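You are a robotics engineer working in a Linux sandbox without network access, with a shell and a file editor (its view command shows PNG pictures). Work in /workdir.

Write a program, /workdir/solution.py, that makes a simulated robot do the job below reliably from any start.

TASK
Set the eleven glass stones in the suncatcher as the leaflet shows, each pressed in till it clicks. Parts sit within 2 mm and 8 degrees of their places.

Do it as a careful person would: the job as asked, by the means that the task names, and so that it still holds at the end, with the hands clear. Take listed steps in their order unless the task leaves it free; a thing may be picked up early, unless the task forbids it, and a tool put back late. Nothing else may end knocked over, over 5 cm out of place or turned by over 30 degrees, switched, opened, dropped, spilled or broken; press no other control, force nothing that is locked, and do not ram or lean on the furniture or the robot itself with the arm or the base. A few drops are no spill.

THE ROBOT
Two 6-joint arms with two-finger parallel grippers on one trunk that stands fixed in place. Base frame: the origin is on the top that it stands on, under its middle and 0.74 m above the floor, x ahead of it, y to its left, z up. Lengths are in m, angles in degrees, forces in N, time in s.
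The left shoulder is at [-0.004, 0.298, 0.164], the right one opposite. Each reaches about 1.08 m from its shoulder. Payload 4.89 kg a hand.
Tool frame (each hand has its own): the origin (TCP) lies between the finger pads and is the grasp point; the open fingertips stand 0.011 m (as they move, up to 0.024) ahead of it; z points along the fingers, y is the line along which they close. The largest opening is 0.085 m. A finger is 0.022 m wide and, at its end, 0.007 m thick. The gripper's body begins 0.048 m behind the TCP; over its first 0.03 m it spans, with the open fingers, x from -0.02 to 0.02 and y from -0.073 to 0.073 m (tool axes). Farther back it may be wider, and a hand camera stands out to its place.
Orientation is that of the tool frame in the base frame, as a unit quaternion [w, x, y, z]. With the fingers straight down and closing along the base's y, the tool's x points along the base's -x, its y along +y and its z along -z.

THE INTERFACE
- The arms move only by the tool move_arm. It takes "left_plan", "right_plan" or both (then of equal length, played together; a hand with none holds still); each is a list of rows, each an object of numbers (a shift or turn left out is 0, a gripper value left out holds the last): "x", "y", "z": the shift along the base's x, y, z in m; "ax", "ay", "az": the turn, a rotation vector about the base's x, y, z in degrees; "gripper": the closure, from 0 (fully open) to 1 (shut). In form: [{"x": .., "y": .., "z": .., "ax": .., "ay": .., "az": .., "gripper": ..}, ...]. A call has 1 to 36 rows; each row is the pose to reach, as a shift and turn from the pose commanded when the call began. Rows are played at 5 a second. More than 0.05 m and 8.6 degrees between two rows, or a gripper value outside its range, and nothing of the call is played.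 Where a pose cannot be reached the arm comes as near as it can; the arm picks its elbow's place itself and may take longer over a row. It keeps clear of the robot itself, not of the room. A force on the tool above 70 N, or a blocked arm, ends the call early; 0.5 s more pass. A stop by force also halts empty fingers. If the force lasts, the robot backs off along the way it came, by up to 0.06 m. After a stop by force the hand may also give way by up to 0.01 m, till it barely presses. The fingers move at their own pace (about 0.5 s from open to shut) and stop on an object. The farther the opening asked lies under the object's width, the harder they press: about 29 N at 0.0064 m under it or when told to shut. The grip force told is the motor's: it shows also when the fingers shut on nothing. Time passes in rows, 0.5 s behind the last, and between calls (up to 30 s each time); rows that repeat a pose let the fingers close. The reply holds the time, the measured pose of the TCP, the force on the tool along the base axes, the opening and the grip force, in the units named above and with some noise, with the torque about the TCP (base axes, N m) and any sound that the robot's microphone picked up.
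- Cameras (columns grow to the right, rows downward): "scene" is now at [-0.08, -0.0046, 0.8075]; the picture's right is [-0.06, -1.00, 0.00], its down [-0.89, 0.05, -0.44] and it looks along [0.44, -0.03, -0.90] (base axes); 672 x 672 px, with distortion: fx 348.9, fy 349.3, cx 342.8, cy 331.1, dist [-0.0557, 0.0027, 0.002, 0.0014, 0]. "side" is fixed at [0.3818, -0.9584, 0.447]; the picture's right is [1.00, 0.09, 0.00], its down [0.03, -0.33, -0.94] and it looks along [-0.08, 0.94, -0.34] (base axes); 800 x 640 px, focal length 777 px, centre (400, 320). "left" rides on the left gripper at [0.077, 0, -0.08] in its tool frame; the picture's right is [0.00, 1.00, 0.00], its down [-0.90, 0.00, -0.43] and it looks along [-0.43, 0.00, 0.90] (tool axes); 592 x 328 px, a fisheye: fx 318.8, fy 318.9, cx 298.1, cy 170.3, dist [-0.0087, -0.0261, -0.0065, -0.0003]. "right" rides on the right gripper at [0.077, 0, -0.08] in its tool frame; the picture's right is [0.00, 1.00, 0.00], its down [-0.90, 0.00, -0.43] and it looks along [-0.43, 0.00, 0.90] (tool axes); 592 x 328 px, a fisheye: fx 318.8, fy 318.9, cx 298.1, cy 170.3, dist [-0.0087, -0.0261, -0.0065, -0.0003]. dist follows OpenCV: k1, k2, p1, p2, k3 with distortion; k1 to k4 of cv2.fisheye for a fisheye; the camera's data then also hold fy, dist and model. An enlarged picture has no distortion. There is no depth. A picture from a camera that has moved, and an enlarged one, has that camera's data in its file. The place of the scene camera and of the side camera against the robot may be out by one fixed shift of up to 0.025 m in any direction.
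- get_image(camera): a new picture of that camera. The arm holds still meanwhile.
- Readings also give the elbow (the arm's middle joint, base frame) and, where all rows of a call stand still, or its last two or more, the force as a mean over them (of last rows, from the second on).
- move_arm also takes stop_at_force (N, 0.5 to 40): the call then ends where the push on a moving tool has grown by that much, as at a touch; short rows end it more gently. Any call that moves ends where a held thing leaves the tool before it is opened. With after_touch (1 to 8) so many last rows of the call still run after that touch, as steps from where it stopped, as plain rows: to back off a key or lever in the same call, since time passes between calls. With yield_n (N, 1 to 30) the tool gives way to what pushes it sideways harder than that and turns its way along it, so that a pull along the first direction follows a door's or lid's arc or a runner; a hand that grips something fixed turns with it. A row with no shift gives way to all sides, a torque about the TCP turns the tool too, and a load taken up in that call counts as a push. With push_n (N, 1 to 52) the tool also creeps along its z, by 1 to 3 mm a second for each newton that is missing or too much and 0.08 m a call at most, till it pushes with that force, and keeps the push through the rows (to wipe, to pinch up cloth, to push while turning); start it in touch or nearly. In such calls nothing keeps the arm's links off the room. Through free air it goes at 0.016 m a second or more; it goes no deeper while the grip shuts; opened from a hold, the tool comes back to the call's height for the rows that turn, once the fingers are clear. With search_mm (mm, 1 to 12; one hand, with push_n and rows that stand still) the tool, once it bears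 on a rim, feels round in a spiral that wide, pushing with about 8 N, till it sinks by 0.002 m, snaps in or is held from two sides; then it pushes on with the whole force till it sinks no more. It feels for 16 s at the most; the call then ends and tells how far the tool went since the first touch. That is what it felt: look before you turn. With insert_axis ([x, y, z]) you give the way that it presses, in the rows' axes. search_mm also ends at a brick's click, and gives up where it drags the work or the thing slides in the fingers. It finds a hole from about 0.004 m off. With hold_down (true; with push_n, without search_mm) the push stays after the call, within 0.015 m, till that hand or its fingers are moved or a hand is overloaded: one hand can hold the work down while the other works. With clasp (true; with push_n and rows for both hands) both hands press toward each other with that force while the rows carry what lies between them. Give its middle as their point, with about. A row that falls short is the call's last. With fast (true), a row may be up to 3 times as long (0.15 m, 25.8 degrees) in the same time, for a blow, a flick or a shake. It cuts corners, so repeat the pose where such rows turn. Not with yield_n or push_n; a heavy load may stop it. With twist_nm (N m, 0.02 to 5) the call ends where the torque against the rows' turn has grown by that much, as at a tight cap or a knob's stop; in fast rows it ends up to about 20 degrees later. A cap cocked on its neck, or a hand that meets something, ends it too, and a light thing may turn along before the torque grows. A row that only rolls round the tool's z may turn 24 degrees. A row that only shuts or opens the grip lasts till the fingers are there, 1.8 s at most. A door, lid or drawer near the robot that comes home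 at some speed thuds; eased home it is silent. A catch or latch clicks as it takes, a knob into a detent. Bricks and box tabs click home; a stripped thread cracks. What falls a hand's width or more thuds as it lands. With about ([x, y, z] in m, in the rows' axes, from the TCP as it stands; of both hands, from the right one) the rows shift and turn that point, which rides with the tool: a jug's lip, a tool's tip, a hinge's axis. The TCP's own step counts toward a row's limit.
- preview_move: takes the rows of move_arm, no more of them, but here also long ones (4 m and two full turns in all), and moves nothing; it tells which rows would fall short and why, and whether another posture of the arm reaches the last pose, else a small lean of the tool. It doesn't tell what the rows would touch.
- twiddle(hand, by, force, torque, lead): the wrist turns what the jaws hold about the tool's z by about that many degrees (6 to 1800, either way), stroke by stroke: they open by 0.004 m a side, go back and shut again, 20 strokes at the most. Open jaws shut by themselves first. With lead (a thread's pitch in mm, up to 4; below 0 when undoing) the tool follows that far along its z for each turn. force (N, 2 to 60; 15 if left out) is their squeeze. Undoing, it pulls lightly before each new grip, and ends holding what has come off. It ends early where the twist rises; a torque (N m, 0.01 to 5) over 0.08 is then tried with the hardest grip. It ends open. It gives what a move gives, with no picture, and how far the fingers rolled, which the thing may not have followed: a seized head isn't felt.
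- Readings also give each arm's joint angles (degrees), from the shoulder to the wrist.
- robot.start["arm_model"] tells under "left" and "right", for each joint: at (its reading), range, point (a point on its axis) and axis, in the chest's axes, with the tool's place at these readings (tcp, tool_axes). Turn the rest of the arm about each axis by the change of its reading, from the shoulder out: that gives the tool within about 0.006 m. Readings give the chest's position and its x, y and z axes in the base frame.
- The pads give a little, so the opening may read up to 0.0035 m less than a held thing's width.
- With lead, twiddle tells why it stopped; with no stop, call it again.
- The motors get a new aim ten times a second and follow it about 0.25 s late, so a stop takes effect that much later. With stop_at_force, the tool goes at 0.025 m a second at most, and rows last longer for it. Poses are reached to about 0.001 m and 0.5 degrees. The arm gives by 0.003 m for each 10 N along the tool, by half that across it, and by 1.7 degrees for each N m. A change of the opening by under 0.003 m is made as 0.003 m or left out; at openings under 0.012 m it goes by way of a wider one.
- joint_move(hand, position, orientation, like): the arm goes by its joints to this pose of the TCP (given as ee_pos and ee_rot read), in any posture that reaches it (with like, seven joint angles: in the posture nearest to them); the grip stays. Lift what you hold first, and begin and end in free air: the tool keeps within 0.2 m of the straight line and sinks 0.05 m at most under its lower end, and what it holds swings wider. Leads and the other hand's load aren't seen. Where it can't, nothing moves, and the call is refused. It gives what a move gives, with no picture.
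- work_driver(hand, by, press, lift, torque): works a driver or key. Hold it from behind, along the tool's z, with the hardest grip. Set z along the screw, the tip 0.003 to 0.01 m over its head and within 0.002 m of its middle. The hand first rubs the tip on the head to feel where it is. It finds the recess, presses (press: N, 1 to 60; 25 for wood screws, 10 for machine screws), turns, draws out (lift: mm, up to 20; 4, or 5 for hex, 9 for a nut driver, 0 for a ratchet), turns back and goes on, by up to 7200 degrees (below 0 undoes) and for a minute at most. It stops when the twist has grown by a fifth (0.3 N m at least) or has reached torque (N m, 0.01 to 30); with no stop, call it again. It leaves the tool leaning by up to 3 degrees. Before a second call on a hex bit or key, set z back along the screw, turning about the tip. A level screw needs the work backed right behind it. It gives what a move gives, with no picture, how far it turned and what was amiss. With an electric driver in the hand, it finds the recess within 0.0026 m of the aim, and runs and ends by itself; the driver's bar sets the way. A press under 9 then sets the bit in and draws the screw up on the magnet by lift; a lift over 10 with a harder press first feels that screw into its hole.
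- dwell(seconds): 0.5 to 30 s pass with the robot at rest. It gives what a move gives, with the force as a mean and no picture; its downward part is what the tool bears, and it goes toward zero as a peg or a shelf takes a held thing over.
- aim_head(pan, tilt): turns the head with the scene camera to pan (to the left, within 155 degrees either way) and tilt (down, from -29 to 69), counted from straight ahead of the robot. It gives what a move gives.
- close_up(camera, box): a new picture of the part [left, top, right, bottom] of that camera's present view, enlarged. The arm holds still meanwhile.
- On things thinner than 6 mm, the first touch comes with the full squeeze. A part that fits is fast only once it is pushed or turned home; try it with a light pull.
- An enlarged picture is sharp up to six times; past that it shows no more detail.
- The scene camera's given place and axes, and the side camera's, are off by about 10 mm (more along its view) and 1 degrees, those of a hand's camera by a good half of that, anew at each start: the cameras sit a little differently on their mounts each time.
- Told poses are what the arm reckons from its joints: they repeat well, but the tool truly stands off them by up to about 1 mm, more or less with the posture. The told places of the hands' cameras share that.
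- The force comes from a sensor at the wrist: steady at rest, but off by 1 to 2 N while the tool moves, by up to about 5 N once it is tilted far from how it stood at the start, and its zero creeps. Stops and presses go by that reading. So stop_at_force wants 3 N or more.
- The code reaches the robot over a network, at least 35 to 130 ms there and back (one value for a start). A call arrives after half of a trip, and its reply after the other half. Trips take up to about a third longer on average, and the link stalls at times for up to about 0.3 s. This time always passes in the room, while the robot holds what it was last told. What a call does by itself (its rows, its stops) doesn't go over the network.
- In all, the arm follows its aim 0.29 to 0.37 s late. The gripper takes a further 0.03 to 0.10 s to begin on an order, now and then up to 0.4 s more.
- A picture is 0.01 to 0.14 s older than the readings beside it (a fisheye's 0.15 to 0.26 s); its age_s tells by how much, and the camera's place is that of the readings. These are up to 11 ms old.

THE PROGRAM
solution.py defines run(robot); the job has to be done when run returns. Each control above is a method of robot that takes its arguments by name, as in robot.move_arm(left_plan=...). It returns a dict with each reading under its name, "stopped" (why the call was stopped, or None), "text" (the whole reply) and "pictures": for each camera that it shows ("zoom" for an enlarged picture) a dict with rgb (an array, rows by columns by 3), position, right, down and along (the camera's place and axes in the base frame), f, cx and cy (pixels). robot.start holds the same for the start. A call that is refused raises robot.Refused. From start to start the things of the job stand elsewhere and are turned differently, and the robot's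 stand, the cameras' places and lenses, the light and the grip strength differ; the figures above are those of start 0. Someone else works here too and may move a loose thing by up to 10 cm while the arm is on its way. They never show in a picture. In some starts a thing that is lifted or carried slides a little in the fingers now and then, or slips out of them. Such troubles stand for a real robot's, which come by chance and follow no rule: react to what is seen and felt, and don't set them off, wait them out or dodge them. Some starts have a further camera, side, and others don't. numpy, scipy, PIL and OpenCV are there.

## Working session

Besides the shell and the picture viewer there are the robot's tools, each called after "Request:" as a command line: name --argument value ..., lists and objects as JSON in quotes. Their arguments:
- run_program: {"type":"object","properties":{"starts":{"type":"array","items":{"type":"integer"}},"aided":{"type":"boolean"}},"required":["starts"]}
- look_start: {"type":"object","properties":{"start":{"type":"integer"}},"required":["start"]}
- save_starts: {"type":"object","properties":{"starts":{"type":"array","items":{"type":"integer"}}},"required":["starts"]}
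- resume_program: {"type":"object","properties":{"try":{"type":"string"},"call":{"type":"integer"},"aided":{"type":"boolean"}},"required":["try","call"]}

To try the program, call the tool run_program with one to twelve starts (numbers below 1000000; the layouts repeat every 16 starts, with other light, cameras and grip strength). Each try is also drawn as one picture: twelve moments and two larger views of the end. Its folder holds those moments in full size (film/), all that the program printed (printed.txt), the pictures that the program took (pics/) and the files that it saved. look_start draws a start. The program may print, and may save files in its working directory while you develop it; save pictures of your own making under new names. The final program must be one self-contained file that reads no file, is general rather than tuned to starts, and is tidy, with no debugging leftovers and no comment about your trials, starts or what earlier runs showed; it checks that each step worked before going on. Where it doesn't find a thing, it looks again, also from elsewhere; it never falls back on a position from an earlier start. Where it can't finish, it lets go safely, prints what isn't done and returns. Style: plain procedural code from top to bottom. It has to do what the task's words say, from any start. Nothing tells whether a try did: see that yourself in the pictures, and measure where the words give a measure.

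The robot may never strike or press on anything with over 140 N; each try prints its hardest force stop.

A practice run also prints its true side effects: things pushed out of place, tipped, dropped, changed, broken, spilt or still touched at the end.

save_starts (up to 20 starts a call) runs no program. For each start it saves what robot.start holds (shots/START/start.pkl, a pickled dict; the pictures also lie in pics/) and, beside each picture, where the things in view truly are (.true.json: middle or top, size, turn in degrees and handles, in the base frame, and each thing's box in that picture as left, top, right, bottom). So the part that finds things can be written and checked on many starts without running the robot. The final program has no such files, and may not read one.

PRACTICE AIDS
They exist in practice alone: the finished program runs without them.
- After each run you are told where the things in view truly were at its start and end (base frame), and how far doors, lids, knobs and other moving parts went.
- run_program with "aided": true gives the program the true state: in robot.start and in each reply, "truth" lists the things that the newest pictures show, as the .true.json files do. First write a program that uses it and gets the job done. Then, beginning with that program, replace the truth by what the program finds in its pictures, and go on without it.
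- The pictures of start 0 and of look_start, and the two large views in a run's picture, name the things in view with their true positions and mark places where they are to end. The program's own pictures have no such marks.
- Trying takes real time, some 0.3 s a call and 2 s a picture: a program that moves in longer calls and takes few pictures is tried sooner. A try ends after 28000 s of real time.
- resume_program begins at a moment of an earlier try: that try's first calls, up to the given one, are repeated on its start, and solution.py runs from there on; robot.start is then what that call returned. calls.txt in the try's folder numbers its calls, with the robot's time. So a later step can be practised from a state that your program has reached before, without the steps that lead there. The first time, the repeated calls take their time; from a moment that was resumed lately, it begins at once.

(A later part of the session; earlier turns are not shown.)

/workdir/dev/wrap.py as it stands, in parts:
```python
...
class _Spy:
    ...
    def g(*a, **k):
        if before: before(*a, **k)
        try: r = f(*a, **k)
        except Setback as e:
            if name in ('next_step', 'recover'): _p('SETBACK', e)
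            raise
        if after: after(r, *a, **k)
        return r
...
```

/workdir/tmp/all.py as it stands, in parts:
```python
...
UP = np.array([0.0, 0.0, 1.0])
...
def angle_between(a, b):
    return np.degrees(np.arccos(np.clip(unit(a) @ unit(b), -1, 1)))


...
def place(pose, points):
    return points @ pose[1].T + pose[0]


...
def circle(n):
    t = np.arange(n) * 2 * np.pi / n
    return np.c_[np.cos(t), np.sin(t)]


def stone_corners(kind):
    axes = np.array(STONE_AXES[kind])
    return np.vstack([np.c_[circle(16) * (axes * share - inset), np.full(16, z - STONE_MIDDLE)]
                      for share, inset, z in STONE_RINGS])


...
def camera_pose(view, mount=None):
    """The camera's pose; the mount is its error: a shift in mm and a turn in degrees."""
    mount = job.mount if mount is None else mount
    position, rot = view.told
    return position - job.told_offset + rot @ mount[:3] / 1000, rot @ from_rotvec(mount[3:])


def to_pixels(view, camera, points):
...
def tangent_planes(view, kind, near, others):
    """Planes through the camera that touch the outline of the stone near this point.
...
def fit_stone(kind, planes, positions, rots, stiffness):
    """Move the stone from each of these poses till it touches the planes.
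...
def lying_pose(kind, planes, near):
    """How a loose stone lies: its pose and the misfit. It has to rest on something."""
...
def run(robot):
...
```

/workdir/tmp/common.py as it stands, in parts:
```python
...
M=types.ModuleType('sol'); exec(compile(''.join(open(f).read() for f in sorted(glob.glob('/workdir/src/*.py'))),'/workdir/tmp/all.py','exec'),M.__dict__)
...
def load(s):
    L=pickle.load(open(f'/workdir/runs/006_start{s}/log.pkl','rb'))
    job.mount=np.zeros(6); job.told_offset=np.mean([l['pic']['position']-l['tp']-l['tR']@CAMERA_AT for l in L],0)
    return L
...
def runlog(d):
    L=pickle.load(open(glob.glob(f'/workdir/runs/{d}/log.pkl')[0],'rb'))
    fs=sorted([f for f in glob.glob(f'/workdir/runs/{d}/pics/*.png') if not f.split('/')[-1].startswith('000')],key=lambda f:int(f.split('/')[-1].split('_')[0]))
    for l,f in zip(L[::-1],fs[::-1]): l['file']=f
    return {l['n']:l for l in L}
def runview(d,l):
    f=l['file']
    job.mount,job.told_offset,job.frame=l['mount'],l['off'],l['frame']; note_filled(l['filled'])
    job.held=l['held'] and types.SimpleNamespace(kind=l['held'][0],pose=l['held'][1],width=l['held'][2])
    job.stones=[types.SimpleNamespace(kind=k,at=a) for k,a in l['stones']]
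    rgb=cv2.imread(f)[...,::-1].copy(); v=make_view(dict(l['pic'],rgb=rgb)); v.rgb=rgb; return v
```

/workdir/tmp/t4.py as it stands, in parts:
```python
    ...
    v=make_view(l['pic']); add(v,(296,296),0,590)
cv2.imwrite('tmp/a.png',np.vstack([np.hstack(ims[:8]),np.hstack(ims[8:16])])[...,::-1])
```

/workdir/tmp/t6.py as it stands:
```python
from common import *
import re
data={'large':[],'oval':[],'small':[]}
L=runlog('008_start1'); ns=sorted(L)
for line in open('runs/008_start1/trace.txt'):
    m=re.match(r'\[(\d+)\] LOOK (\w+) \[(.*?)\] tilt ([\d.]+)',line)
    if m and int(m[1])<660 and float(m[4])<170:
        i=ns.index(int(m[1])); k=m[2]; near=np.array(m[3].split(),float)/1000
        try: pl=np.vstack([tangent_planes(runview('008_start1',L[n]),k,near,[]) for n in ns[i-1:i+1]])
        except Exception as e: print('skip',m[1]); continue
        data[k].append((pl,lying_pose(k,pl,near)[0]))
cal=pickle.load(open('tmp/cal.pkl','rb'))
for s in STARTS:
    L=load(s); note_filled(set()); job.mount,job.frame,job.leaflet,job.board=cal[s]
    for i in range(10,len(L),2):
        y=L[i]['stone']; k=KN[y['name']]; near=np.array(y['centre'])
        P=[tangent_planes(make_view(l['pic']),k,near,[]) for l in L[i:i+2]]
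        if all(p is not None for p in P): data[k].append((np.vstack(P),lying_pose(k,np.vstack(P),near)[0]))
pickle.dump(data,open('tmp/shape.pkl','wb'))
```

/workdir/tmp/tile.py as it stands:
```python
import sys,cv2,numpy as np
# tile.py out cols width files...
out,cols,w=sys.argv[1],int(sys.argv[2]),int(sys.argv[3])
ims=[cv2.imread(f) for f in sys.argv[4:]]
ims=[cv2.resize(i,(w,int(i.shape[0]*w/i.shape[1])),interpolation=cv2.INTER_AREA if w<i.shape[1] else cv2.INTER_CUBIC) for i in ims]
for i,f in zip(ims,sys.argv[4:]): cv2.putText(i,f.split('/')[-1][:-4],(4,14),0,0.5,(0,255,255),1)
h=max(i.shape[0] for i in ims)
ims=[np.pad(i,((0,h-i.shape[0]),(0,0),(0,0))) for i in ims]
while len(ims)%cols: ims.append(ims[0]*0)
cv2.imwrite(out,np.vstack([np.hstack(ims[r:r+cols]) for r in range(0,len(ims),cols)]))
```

```bash
cd /workdir && grep LOOK runs/008_start1/trace.txt | cut -c1-150 | head -70
```

```text
[36] LOOK large [ 325.42 -177.5    12.77] tilt 22.2 yaw 13.6 low -0.0 n 128 misfit 0.14 | true err [ 0.42 -0.5   0.77] tilt 21 yaw -99.0
[100] LOOK large [ 219.58 -160.25   16.64] tilt 0.0 yaw -2.7 low 8.6 n 128 misfit 0.12 | true err [ 0.58 -1.25  0.64] tilt 0 yaw -93.0
[126] LOOK oval [ 273.74 -204.35   17.  ] tilt 0.0 yaw 127.7 low 9.0 n 128 misfit 0.08 | true err [ 0.74 -0.35  1.  ] tilt 0 yaw 128.0
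[159] LOOK oval [ 327.68 -110.39    8.52] tilt 0.0 yaw 88.5 low 0.5 n 128 misfit 0.11 | true err [ 0.68 -0.39  0.52] tilt 0 yaw 88.0
[198] LOOK oval [ 349.09 -271.      8.55] tilt 0.0 yaw -75.6 low 0.5 n 128 misfit 0.15 | true err [ 1.09 -1.    0.55] tilt 0 yaw -76.0
[230] LOOK oval [ 220.48 -191.55   16.49] tilt 0.0 yaw -73.7 low 8.5 n 128 misfit 0.11 | true err [ 0.48 -0.55  0.49] tilt 0 yaw 106.0
[256] LOOK oval [ 253.89 -135.89   16.39] tilt 0.0 yaw -50.5 low 8.4 n 128 misfit 0.12 | true err [ 0.89 -0.89  0.39] tilt 0 yaw 130.0
[288] LOOK oval [235.37 -88.49  16.51] tilt 0.0 yaw 94.0 low 8.5 n 128 misfit 0.16 | true err [ 0.37 -0.49  0.51] tilt 0 yaw -85.0
[314] LOOK oval [ 157.5  -138.79   16.27] tilt 0.0 yaw 62.3 low 8.3 n 128 misfit 0.07 | true err [ 0.5  -0.79  0.27] tilt 0 yaw -118.0
[346] LOOK small [ 239.7  -267.54   16.63] tilt 0.0 yaw -12.6 low 8.6 n 128 misfit 0.04 | true err [ 0.7  -0.54  0.63] tilt 0 yaw -13.0
[373] LOOK small [172.42 -88.6   15.95] tilt 0.0 yaw 6.9 low 8.0 n 128 misfit 0.06 | true err [ 0.42 -0.6  -0.05] tilt 0 yaw -128.0
[399] LOOK small [ 140.63 -229.66   16.35] tilt 0.0 yaw 3.8 low 8.4 n 128 misfit 0.04 | true err [ 0.63 -0.66  0.35] tilt 0 yaw 161.0
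[485] LOOK small [ 205.18 -159.72   16.71] tilt 0.0 yaw 20.3 low 8.7 n 128 misfit 0.06 | true err [ 0.18 -0.72  0.71] tilt 0 yaw 155.0
[511] LOOK small [192.34 183.18   7.57] tilt 180.0 yaw 6.2 low -0.2 n 128 misfit 0.23 | true err [ 1.34 -0.82 -3.43] tilt 0 yaw -124.0
[534] LOOK small [ 220.42 -133.73   16.59] tilt 87.1 yaw 2.0 low 7.8 n 128 misfit 0.23 | true err [ 0.42 -0.73 -0.41] tilt 90 yaw 0.0
[557] LOOK small [ 220.28 -124.02   16.2 ] tilt 0.0 yaw 14.5 low 8.2 n 128 misfit 0.11 | true err [ 0.28 -1.02  0.2 ] tilt 0 yaw -32.0
[617] LOOK small [ 220.   -128.37   16.39] tilt 0.0 yaw 13.0 low 8.4 n 128 misfit 0.12 | true err [ 1.   -0.37  0.39] tilt 0 yaw -7.0
[643] LOOK small [ 159.8  -305.68   16.78] tilt 0.0 yaw 12.1 low 8.8 n 128 misfit 0.06 | true err [ 0.8  -0.68  0.78] tilt 0 yaw 35.0
[682] LOOK small [279.83  93.2    7.77] tilt 180.0 yaw 88.6 low -0.0 n 128 misfit 0.26 | true err [ 0.83  0.2  -3.23] tilt 0 yaw -43.0
[705] LOOK small [ 234.93 -114.36   16.33] tilt 91.7 yaw -34.2 low 7.8 n 128 misfit 0.21 | true err [-0.07 -1.36 -0.67] tilt 90 yaw -30.0
[728] LOOK small [ 237.14 -108.19   16.32] tilt 0.0 yaw 5.7 low 8.3 n 128 misfit 0.10 | true err [ 0.14 -0.19  0.32] tilt 0 yaw 4.0
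[773] LOOK small [ 204.92 -160.34   16.47] tilt 0.0 yaw 3.7 low 8.5 n 128 misfit 0.10 | true err [-0.08 -0.34  0.47] tilt 0 yaw 26.0
[799] LOOK small [277.22  91.02   7.53] tilt 180.0 yaw -97.1 low -0.3 n 128 misfit 0.26 | true err [ 1.22  0.02 -3.47] tilt 0 yaw -32.0
[880] LOOK small [204.88  71.01   7.7 ] tilt 180.0 yaw -1.7 low -0.1 n 128 misfit 0.27 | true err [ 0.88 -0.99 -3.3 ] tilt 0 yaw -117.0
[912] LOOK small [267.75 117.53   7.64] tilt 180.0 yaw -5.3 low -0.2 n 128 misfit 0.30 | true err [ 0.75 -0.47 -3.36] tilt 0 yaw -25.0
[947] LOOK small [216.13 -12.26   8.62] tilt 0.0 yaw -8.1 low 0.6 n 128 misfit 0.11 | true err [ 1.13 -0.26  0.62] tilt 0 yaw 59.0
[1040] LOOK small [199.02  78.31   7.11] tilt 180.0 yaw 106.1 low -0.7 n 128 misfit 0.17 | true err [ 1.02 -0.69 -3.89] tilt 0 yaw -118.0
[1063] LOOK small [ 219.2  -124.53   16.39] tilt 87.7 yaw 26.6 low 7.7 n 128 misfit 0.20 | true err [ 0.2  -0.53 -0.61] tilt 90 yaw -151.0
[1086] LOOK small [ 222.71 -132.2    16.57] tilt 0.0 yaw -5.0 low 8.6 n 128 misfit 0.17 | true err [ 0.71 -0.2   0.57] tilt 0 yaw -117.0
[1131] LOOK small [140.15 131.68   7.55] tilt 180.0 yaw -170.7 low -0.3 n 128 misfit 0.26 | true err [ 1.15 -0.32 -3.45] tilt 0 yaw 50.0
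[1179] LOOK small [190.24  82.98   7.54] tilt 180.0 yaw -93.7 low -0.3 n 128 misfit 0.23 | true err [ 0.24 -1.02 -3.46] tilt 0 yaw -120.0
[1202] LOOK small [ 218.06 -125.92   16.57] tilt 87.9 yaw 26.2 low 7.8 n 128 misfit 0.18 | true err [ 0.06  0.08 -0.43] tilt 90 yaw -151.0
[1225] LOOK small [ 222.69 -132.6    16.39] tilt 0.0 yaw 3.8 low 8.4 n 128 misfit 0.09 | true err [ 0.69 -0.6   0.39] tilt 0 yaw -131.0
[1301] LOOK small [189.2   83.56   7.84] tilt 180.0 yaw -3.7 low 0.0 n 128 misfit 0.26 | true err [ 1.2  -0.44 -3.16] tilt 0 yaw 126.0
[1351] LOOK small [188.59  -2.28   8.42] tilt 88.9 yaw 4.5 low -0.2 n 128 misfit 0.22 | true err [ 0.59 -1.28 -0.58] tilt 90 yaw 6.0
[1374] LOOK small [ 220.09 -124.99   16.45] tilt 0.0 yaw -11.7 low 8.5 n 128 misfit 0.09 | true err [ 0.09 -0.99  0.45] tilt 0 yaw 11.0
[1419] LOOK small [189.04  83.63   6.86] tilt 173.6 yaw 79.1 low -1.3 n 128 misfit 0.29 | true err [ 1.04 -1.37 -4.14] tilt 0 yaw 14.0
```

```bash
cd /workdir && cat > tmp/t8.py <<'E'
from common import *
L=runlog('008_start1'); ns=sorted(L)
ims=[]
for n,k,near in ((534,'small',[220.4,-133.7,16.6]),(1351,'small',[188.6,-2.3,8.4]),(230,'oval',[220.5,-191.5,16.5]),(100,'large',[219.6,-160.2,16.6])):
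    i=ns.index(n); near=np.array(near)/1000
    V=[runview('008_start1',L[m]) for m in ns[i-1:i+1]]
    pl=np.vstack([tangent_planes(v,k,near,[]) for v in V]); pose,mf=lying_pose(k,pl,near)
    for v in V:
        px=to_pixels(v,camera_pose(v),place(pose,stone_corners(k)))
        c=px.mean(0); h=int(np.ptp(px,axis=0).max()*0.62); x0,y0=int(c[0]-h),int(c[1]-h)
        S=400/(2*h)
        im=cv2.warpAffine(v.rgb[...,::-1],np.array([[S,0,-x0*S],[0,S,-y0*S]]),(400,400),flags=cv2.INTER_CUBIC)
        im=np.uint8(np.clip(im*1.3,0,255))
        for p in (px-[x0,y0])*S: cv2.circle(im,tuple(np.int32(np.round(p))),1,(0,255,0),-1)
        ims.append(im)
cv2.imwrite('tmp/a.png',np.vstack([np.hstack(ims[:4]),np.hstack(ims[4:])]))
E
python3 tmp/t8.py
```

```text
(no output)
```

View /workdir/tmp/a.png

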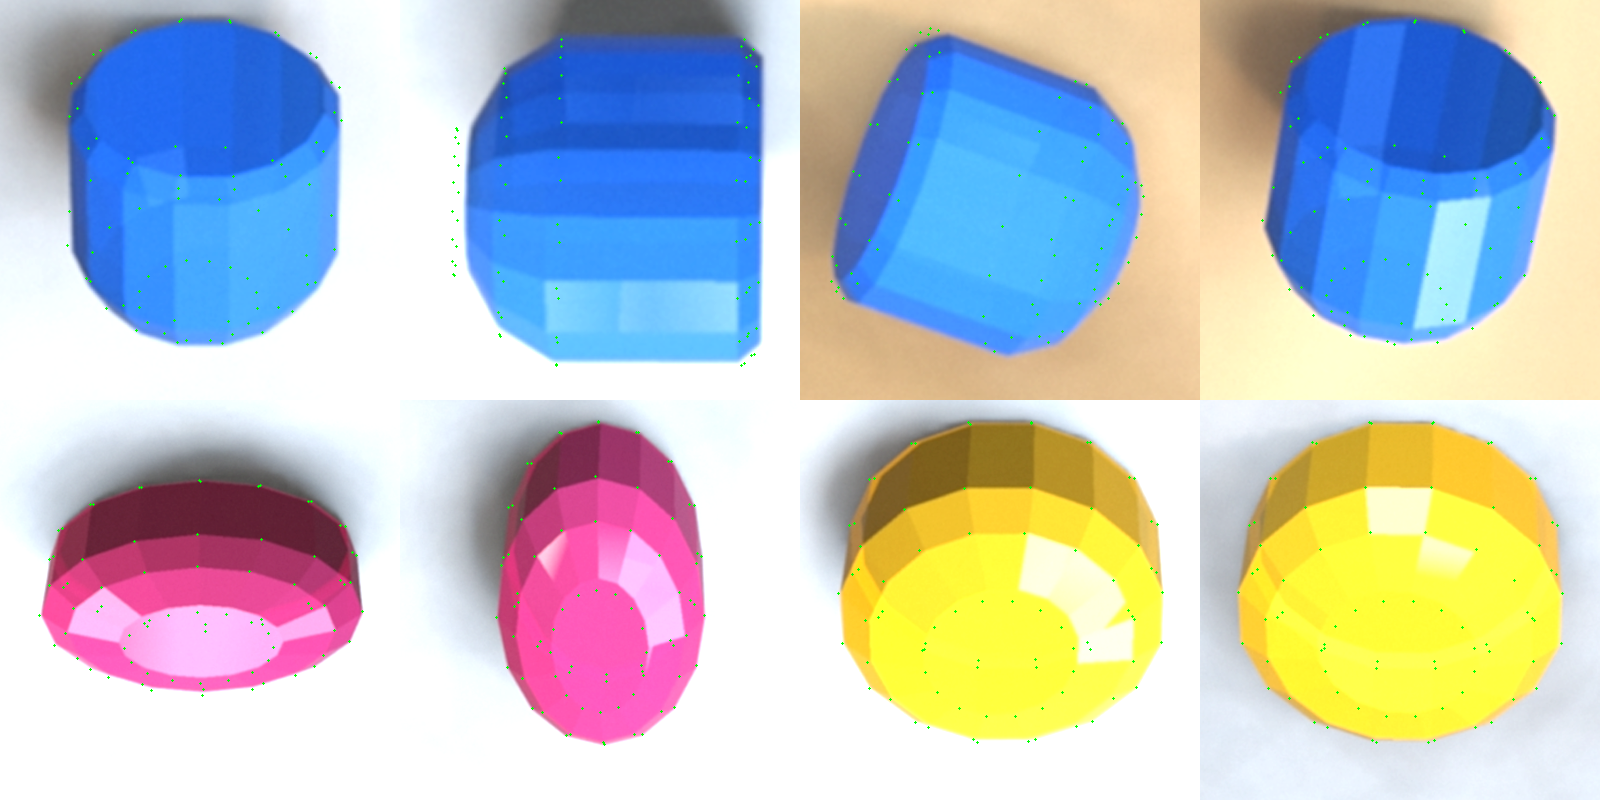

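```bash
cd /workdir && sed -i 's/int(m\[1\])<660 and //' tmp/t6.py && python3 tmp/t6.py && cat > tmp/t7.py <<'E'
from common import *
data=pickle.load(open('tmp/shape.pkl','rb'))
def setg(g): M.STONE_RINGS=[(1,g[0]/1000,0),(1,0,g[7]/1000),(1,0,g[1]/1000),(g[2]/10,0,g[3]/1000),(g[4]/10,0,g[5]/1000)]; M.OUTLINE_BLUR=g[6]
g0=np.array([1.2,10.8,8.0,13.7,4.5,15.4,-.08,1.2])
for k,D in data.items():
    setg(g0); D=[(pl,lying_pose(k,pl,p[0])[0]) for pl,p in D]
    lows=[]
    def res(g):
        setg(g); out=[]; lows.clear()
        for pl,pose in D:
            p,R,m=fit_stone(k,pl,pose[0][None],pose[1][None],np.zeros((6,6))); c=place((p[0],R[0]),stone_corners(k)); low=c[:,2].min()*1000
            out+=[((c@pl[:,:3].T).max(0)-pl[:,3])*1000+g[6]]; lows.append((round(angle_between(R[0][:,2],UP)),round(low-8*(low>4),1),round(m[0],2)))
        return np.concatenate(out+[(g-g0)*.3])
    r=least_squares(res,g0,jac=lambda g:np.array([(res(g+.05*e)-res(g-.05*e))/.1 for e in np.eye(8)]).T,loss='soft_l1',f_scale=.2,max_nfev=8)
    print(k,len(D),r.x,np.abs(res(g0)).mean(),np.abs(res(r.x)).mean()); print([tuple(map(float,l)) for l in lows])
E
time python3 tmp/t7.py
```

```text
large 11 [ 1.22  10.908  8.614 13.254  4.5   15.4   -0.125  1.146] 0.12312321956113911 0.12002445203442888
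[(20.0, 0.2, 0.11), (0.0, 0.0, 0.06), (21.0, -0.2, 0.09), (0.0, -0.0, 0.11), (0.0, -0.2, 0.09), (1.0, -0.1, 0.13), (19.0, -0.0, 0.15), (34.0, -0.1, 0.11), (1.0, -0.5, 0.16), (25.0, -0.1, 0.17), (1.0, -0.7, 0.14)]
oval 25 [ 1.17  11.05   8.083 13.831  4.5   15.4   -0.082  1.12 ] 0.10234767399089971 0.09358820605811236
[(1.0, 0.3, 0.05), (1.0, -0.3, 0.08), (1.0, -0.3, 0.12), (0.0, -0.3, 0.08), (1.0, -0.4, 0.09), (1.0, -0.4, 0.16), (1.0, -0.5, 0.04), (1.0, -0.5, 0.1), (1.0, -0.2, 0.09), (179.0, -0.3, 0.05), (2.0, -0.9, 0.09), (0.0, -0.8, 0.09), (1.0, -0.6, 0.09), (15.0, 0.4, 0.17), (2.0, -0.7, 0.15), (1.0, -1.1, 0.07), (1.0, -0.8, 0.07), (32.0, -0.1, 0.08), (2.0, -0.4, 0.13), (27.0, 0.2, 0.06), (30.0, -0.4, 0.13), (1.0, -0.3, 0.07), (1.0, -0.7, 0.06), (22.0, -0.4, 0.13), (1.0, -0.5, 0.1)]
small 30 [ 1.009 11.113  8.266 13.774  4.904 15.444 -0.065  1.097] 0.12351204508354875 0.08574754598835324
[(0.0, 0.0, 0.05), (1.0, -0.7, 0.05), (0.0, -0.3, 0.04), (0.0, 0.1, 0.03), (88.0, -0.1, 0.12), (1.0, -0.5, 0.11), (1.0, -0.4, 0.11), (0.0, 0.1, 0.04), (90.0, 0.0, 0.1), (1.0, -0.4, 0.09), (1.0, -0.2, 0.08), (1.0, -0.1, 0.06), (89.0, -0.2, 0.1), (1.0, -0.1, 0.16), (90.0, 0.1, 0.05), (1.0, -0.3, 0.06), (93.0, -0.4, 0.2), (0.0, -0.1, 0.07), (2.0, -0.5, 0.16), (1.0, -0.7, 0.06), (0.0, -0.2, 0.07), (0.0, 0.1, 0.12), (1.0, -0.8, 0.05), (1.0, 0.1, 0.06), (1.0, -0.7, 0.11), (179.0, 0.1, 0.08), (0.0, -0.3, 0.07), (89.0, -0.4, 0.08), (2.0, -1.1, 0.11), (0.0, -0.9, 0.07)]
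real	0m31.131s
user	0m32.187s
sys	0m0.082s
```

```bash
cd /workdir && grep -E 'SETBACK|SLIDE|PRESS|pop|FILL' runs/008_start1/trace.txt | cut -c1-140 | head -70; grep -E 'held  ' runs/008_start1/trace.txt | cut -c1-150 | sed -n 12,45p
```

```text
[29] FILL 0 t 43.6
[71] SETBACK the stone did not go into its setting
[93] FILL 0 t 138.5
[119] FILL 1 t 174.2
[136] SETBACK the fingers did not close on the oval stone as they should
[152] FILL 1 t 218.6
[169] SETBACK the oval stone does not sit in the fingers as it should
[191] FILL 1 t 272.4
[223] FILL 2 t 318.9
[249] FILL 3 t 355.2
[281] FILL 4 t 398.7
[307] FILL 5 t 436.0
[339] FILL 6 t 480.3
[365] FILL 7 t 516.8
[392] FILL 8 t 556.7
[409] SETBACK no room for the hand at the setting
[430] FILL 8 t 607.8
[431] SETBACK no room to look at the small stone
[446] FILL 8 t 632.1
[447] SETBACK no room to look at the small stone
[462] FILL 8 t 653.0
[463] SETBACK no room to look at the small stone
[478] FILL 8 t 674.1
[504] FILL 9 t 711.4
[519]    stopped: None ['heard: pop'] F [0.4, 1.2, 0.0] w 0.0167 pos [203.1 183.8  32.4]
[571] SETBACK the left hand did not get to where it was sent
[572] SETBACK the left hand did not get to where it was sent
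[594] FILL 9 t 850.2
[595] SETBACK no room to look at the small stone
[610] FILL 9 t 871.4
[636] FILL 10 t 907.4
[653] SETBACK no room for the hand at the setting
[675] FILL 10 t 972.5
[690]    stopped: None ['heard: pop'] F [2.1, 0.2, 5.3] w 0.0167 pos [292.2  94.5  31.8]
[751] SETBACK a setting is empty
[766] FILL 8 t 1108.0
[792] FILL 9 t 1144.5
[809] SETBACK the fingers did not close on the small stone as they should
[825] FILL 9 t 1191.9
[826] SETBACK no room to look at the small stone
[841] FILL 9 t 1213.2
[842] SETBACK no room to look at the small stone
[857] FILL 9 t 1237.9
[858] SETBACK no room to look at the small stone
[873] FILL 9 t 1259.5
[889] SETBACK the stone slipped out of the fingers
[905] FILL 9 t 1305.5
[920]    stopped: None ['heard: pop'] F [4.0, 1.1, 4.8] w 0.0167 pos [281.9 121.1  30. ]
[924] SETBACK the stone slipped out of the fingers
[940] FILL 9 t 1359.5
[970] SETBACK a setting is empty
[985] FILL 6 t 1419.5
[986] SETBACK no room to look at the small stone
[1001] FILL 6 t 1440.5
[1002] SETBACK no room to look at the small stone
[1017] FILL 6 t 1465.3
[1018] SETBACK no room to look at the small stone
[1033] FILL 6 t 1486.8
[1048]    stopped: None ['heard: pop'] F [0.9, -1.4, 6.8] w 0.0167 pos [205.8  67.8  31.1]
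[1109] SETBACK a setting is empty
[1124] FILL 7 t 1619.6
[1140] SETBACK the stone slipped out of the fingers
[1156] FILL 7 t 1670.5
[1157] SETBACK no room to look at the small stone
[1172] FILL 7 t 1692.0
[1187]    stopped: None ['heard: pop'] F [2.4, -4.0, 1.6] w 0.0167 pos [198.3  68.2  29.9]
[1248] SETBACK a setting is empty
[1263] SETBACK no room to bring the frame within reach
[1278] FILL 8 t 1846.5
[1279] SETBACK no room to look at the small stone
[240]   held  [ 0.11  0.14 20.78] pitch -0.5 rx -0.1 tips 4.7 w 22.0 True (64, 0.12) | true err [ 0.12 -0.56  0.44] tilt 2 yaw 106.0
[243]   held  [ 0.25  0.09 20.7 ] pitch -0.6 rx -0.1 tips 4.6 w 22.0 True (64, 0.12) | true err [ 0.94  0.38 -0.02] tilt 3 yaw -100.0
[266]   held  [-0.09  0.13 20.82] pitch -1.0 rx -0.0 tips 4.6 w 22.0 True (64, 0.1) | true err [ 0.41 -0.84  1.29] tilt 0 yaw 130.0
[269]   held  [-0.05  0.11 20.81] pitch -2.4 rx -0.0 tips 4.4 w 22.0 True (64, 0.17) | true err [ 0.73 -0.02  1.03] tilt 2 yaw 153.0
[275]   held  [-0.3   0.08 20.8 ] pitch -3.6 rx -0.0 tips 4.1 w 22.0 True (64, 0.13) | true err [ 1.51 -0.19  0.65] tilt 3 yaw 153.0
[298]   held  [-0.72  0.1  20.59] pitch -0.6 rx -0.0 tips 4.5 w 22.0 True (64, 0.12) | true err [-0.16  0.28  0.67] tilt 1 yaw -85.0
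[301]   held  [-0.6   0.23 20.54] pitch -1.1 rx -0.1 tips 4.3 w 22.0 True (64, 0.13) | true err [ 0.26 -0.83  0.73] tilt 1 yaw 46.0
[324]   held  [ 0.29  0.15 20.47] pitch -0.6 rx -0.0 tips 4.4 w 22.0 True (64, 0.08) | true err [ 0.42 -0.84  0.33] tilt 0 yaw -118.0
[327]   held  [ 0.11  0.17 20.44] pitch -2.4 rx -0.1 tips 4.0 w 22.0 True (64, 0.13) | true err [ 0.88 -1.4   0.83] tilt 1 yaw -63.0
[333]   held  [ 0.19  0.18 20.39] pitch -3.1 rx -0.1 tips 3.8 w 22.0 True (64, 0.14) | true err [ 1.48 -0.63  0.36] tilt 1 yaw -63.0
[356]   held  [-0.68  0.15 21.  ] pitch 0.7 rx -0.1 tips 4.6 w 16.7 True (64, 0.11) | true err [-0.17 -0.25  1.28] tilt 1 yaw -13.0
[359]   held  [-0.69  0.12 21.09] pitch 2.9 rx -0.1 tips 4.3 w 16.7 True (64, 0.14) | true err [0.99 0.24 0.64] tilt 1 yaw 149.0
[383]   held  [-0.29  0.16 20.65] pitch 0.6 rx -0.0 tips 4.2 w 16.7 True (64, 0.11) | true err [-0.19 -1.09  0.3 ] tilt 1 yaw -128.0
[386]   held  [-0.22  0.18 20.72] pitch 2.0 rx -0.1 tips 4.0 w 16.7 True (64, 0.09) | true err [ 0.48 -0.12 -0.32] tilt 1 yaw -125.0
[409]   held  [-0.6   0.16 20.75] pitch 1.1 rx -0.0 tips 4.2 w 16.7 True (64, 0.12) | true err [ 0.79 -0.93  0.39] tilt 0 yaw 161.0
[495]   held  [-0.48  0.09 20.97] pitch 0.7 rx -0.0 tips 4.5 w 16.7 True (64, 0.08) | true err [ 0.26 -0.64  0.48] tilt 0 yaw 155.0
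[498]   held  [-0.43  0.1  21.1 ] pitch 3.0 rx 0.0 tips 4.2 w 16.7 True (64, 0.16) | true err [ 0.58 -1.04  0.62] tilt 1 yaw -44.0
[521]   held  [ 2.2   0.03 26.11] pitch 152.1 rx 0.0 tips 0.2 w 16.7 True (64, 0.38) | true err [-0.34 -0.38 -2.41] tilt 0 yaw -124.0
[544]   held  [ 0.09  0.1  22.25] pitch 63.8 rx -0.0 tips -2.9 w 16.7 True (64, 0.11) | true err [ 0.64 -0.17 -0.08] tilt 90 yaw -1.0
[567]   held  [-0.08  0.1  20.95] pitch 0.2 rx -0.1 tips 4.6 w 16.7 True (64, 0.11) | true err [ 1.66 -0.38 -0.13] tilt 2 yaw -31.0
[570]   held  [ 0.08  0.04 20.96] pitch 0.5 rx -0.1 tips 4.6 w 16.7 True (37, 0.13) | true err [ 1.11  0.3  -0.19] tilt 2 yaw -16.0
[627]   held  [-0.84  0.05 21.2 ] pitch 1.3 rx -0.0 tips 4.7 w 16.7 True (64, 0.09) | true err [ 0.55 -0.31 -0.02] tilt 0 yaw -8.0
[630]   held  [-0.76 -0.01 21.28] pitch 3.2 rx 0.0 tips 4.4 w 16.7 True (64, 0.12) | true err [ 0.46 -0.25 -0.56] tilt 1 yaw 36.0
[653]   held  [-0.17  0.12 20.74] pitch 0.8 rx -0.0 tips 4.3 w 16.7 True (64, 0.11) | true err [ 0.34 -0.09  0.28] tilt 0 yaw 35.0
[692]   held  [-0.23  0.03 24.96] pitch -143.3 rx -0.0 tips 0.8 w 16.7 True (64, 0.3) | true err [ 0.45 -0.48 -1.  ] tilt 0 yaw -44.0
[715]   held  [ 0.05  0.04 21.91] pitch 66.8 rx -0.0 tips -3.1 w 16.7 True (64, 0.19) | true err [-0.11 -1.17  0.22] tilt 90 yaw -30.0
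[738]   held  [-0.55  0.12 20.76] pitch 0.6 rx -0.0 tips 4.4 w 16.7 True (64, 0.11) | true err [0.74 0.5  0.46] tilt 2 yaw 3.0
[741]   held  [-0.57  0.11 20.83] pitch 2.4 rx -0.0 tips 4.1 w 16.7 True (64, 0.15) | true err [ 2.04 -0.61 -0.15] tilt 2 yaw -30.0
[783]   held  [-0.52  0.09 21.51] pitch 1.1 rx -0.0 tips 5.0 w 16.7 True (64, 0.09) | true err [ 0.85  0.51 -0.11] tilt 1 yaw 25.0
[786]   held  [-0.46  0.17 21.6 ] pitch 2.9 rx -0.1 tips 4.8 w 16.7 True (64, 0.15) | true err [ 0.46 -1.05 -0.26] tilt 1 yaw -125.0
[922]   held  [ 0.02  0.05 24.9 ] pitch -141.8 rx -0.0 tips 0.7 w 16.7 True (64, 0.31) | true err [ 0.91 -0.3  -0.2 ] tilt 1 yaw -26.0
[957]   held  [ 3.03  0.1  20.92] pitch 2.1 rx -0.0 tips 4.1 w 16.7 True (64, 0.13) | true err [-0.2  -0.86  1.04] tilt 0 yaw 60.0
[960]   held  [ 3.2   0.19 21.01] pitch 3.6 rx -0.1 tips 3.8 w 16.7 True (64, 0.11) | true err [ 0.9  -0.46  0.14] tilt 2 yaw 51.0
[1050]   held  [ 0.48  0.06 24.36] pitch -143.1 rx -0.0 tips 1.6 w 16.7 True (64, 0.29) | true err [ 0.94 -0.03 -1.16] tilt 1 yaw -119.0
```

```bash
cd /workdir && python3 - <<'E'
import sys; sys.path.insert(0,'tmp')
from common import *
import subprocess
L=runlog('008_start1'); ns=sorted(L)
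fs=[L[n]['file'] for n in ns if n in (46,49,208,211)]+[L[n]['file'] for n in ns if 355<n<364][:2]
print(fs)
subprocess.run(['python3','tmp/tile.py','tmp/a.png','3','520']+fs)
E
```

```text
['/workdir/runs/008_start1/pics/056_zoom.png', '/workdir/runs/008_start1/pics/059_zoom.png', '/workdir/runs/008_start1/pics/241_zoom.png', '/workdir/runs/008_start1/pics/244_zoom.png', '/workdir/runs/008_start1/pics/398_zoom.png', '/workdir/runs/008_start1/pics/402_zoom.png']
```

View /workdir/tmp/a.png

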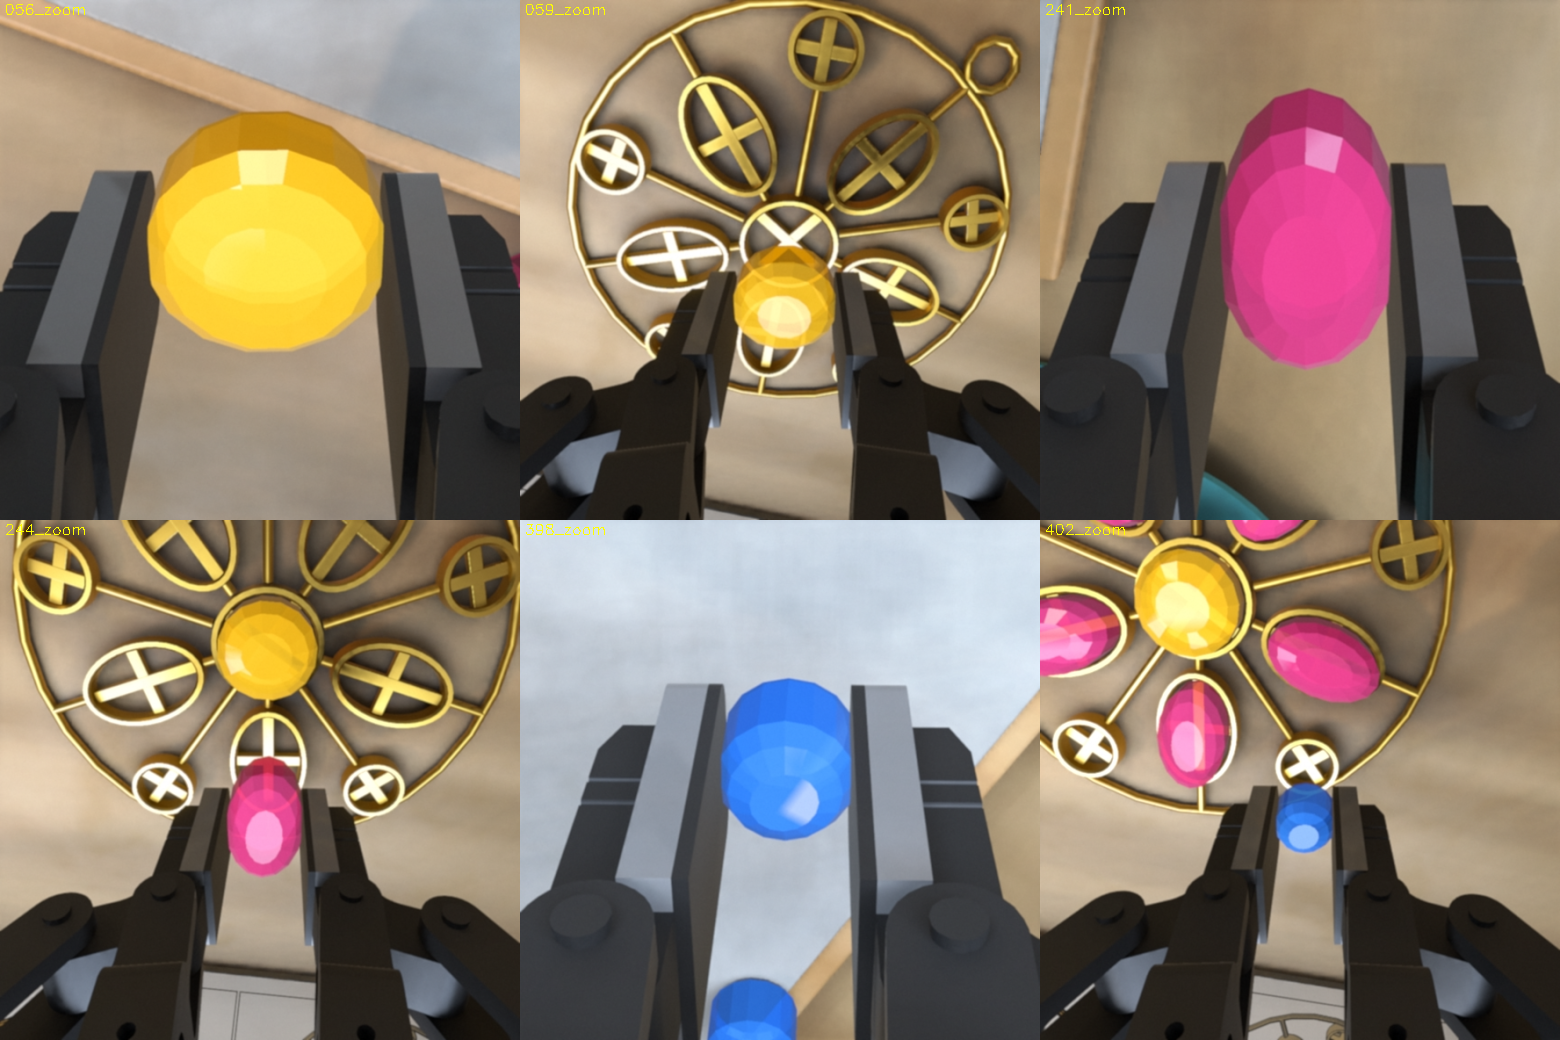

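```bash
cd /workdir && awk -F'[][]' '$2>=566 && $2<=580' runs/008_start1/trace.txt | cut -c1-260; echo; awk -F'[][]' '$2>=1240 && $2<=1265' runs/008_start1/trace.txt | cut -c1-200; grep -c preview runs/008_start1/trace.txt;  grep preview runs/008_start1/trace.txt | head -5 | cut -c1-220
```

```text
[567]   held  [-0.08  0.1  20.95] pitch 0.2 rx -0.1 tips 4.6 w 16.7 True (64, 0.11) | true err [ 1.66 -0.38 -0.13] tilt 2 yaw -31.0
[570]   frame moved [0.07 0.43 0.11 0.01] share 0.60
[570]   held  [ 0.08  0.04 20.96] pitch 0.5 rx -0.1 tips 4.6 w 16.7 True (37, 0.13) | true err [ 1.11  0.3  -0.19] tilt 2 yaw -16.0
[571] SETBACK the left hand did not get to where it was sent
[572] SETBACK the left hand did not get to where it was sent
[576]    stopped: stopped in row 13 (left hand): the force on the tool changed by as much as was asked; the commanded pose now l [] F [-0.3, 0.2, 0.0] w 0.0167 pos [ 220.6 -128.2   36.3]
[577]   release at [ 220.47 -128.19   16.14] tilt 0.4 yaw 37.4
[579]   put down [ 220.47 -128.19   16.  ] [30. -1.  0.  0.]

[1240]   settle err [-0.47  0.17 -0.24] [-0.    0.04  0.02]
[1241]    stopped: stopped in row 5 (left hand): the force on the tool changed by as much as was asked; the commanded pose now li [] F [-0.3, 0.3, 2.4] w 0.0167 pos [189.1  82.1  34. ]
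[1241]   back 1.85
[1242]    stopped: stopped in row 8 (left hand): the force on the tool changed by as much as was asked; the commanded pose now li ['heard: snap'] F [-0.2, -0.4, 1.8] w 0.0167 pos [189.5  82.   31.8]
[1242]   release at [189.36  83.13  10.69] tilt 0.2 yaw -98.8
[1248]   frame moved [ 0.24 -0.13  0.29 -0.16] share 0.58
[1248] SETBACK a setting is empty
[1263]   frame moved [ 1.55 -1.3   0.69  0.04] share 0.55
[1263]   frame moved [-0.  0.  0. -0.] share 0.55
[1263] survey frame [199.55 148.7    0.69 -62.92] stones [('s', [170, 207]), ('s', [112, -125])]
[1263] SETBACK no room to bring the frame within reach
0
```

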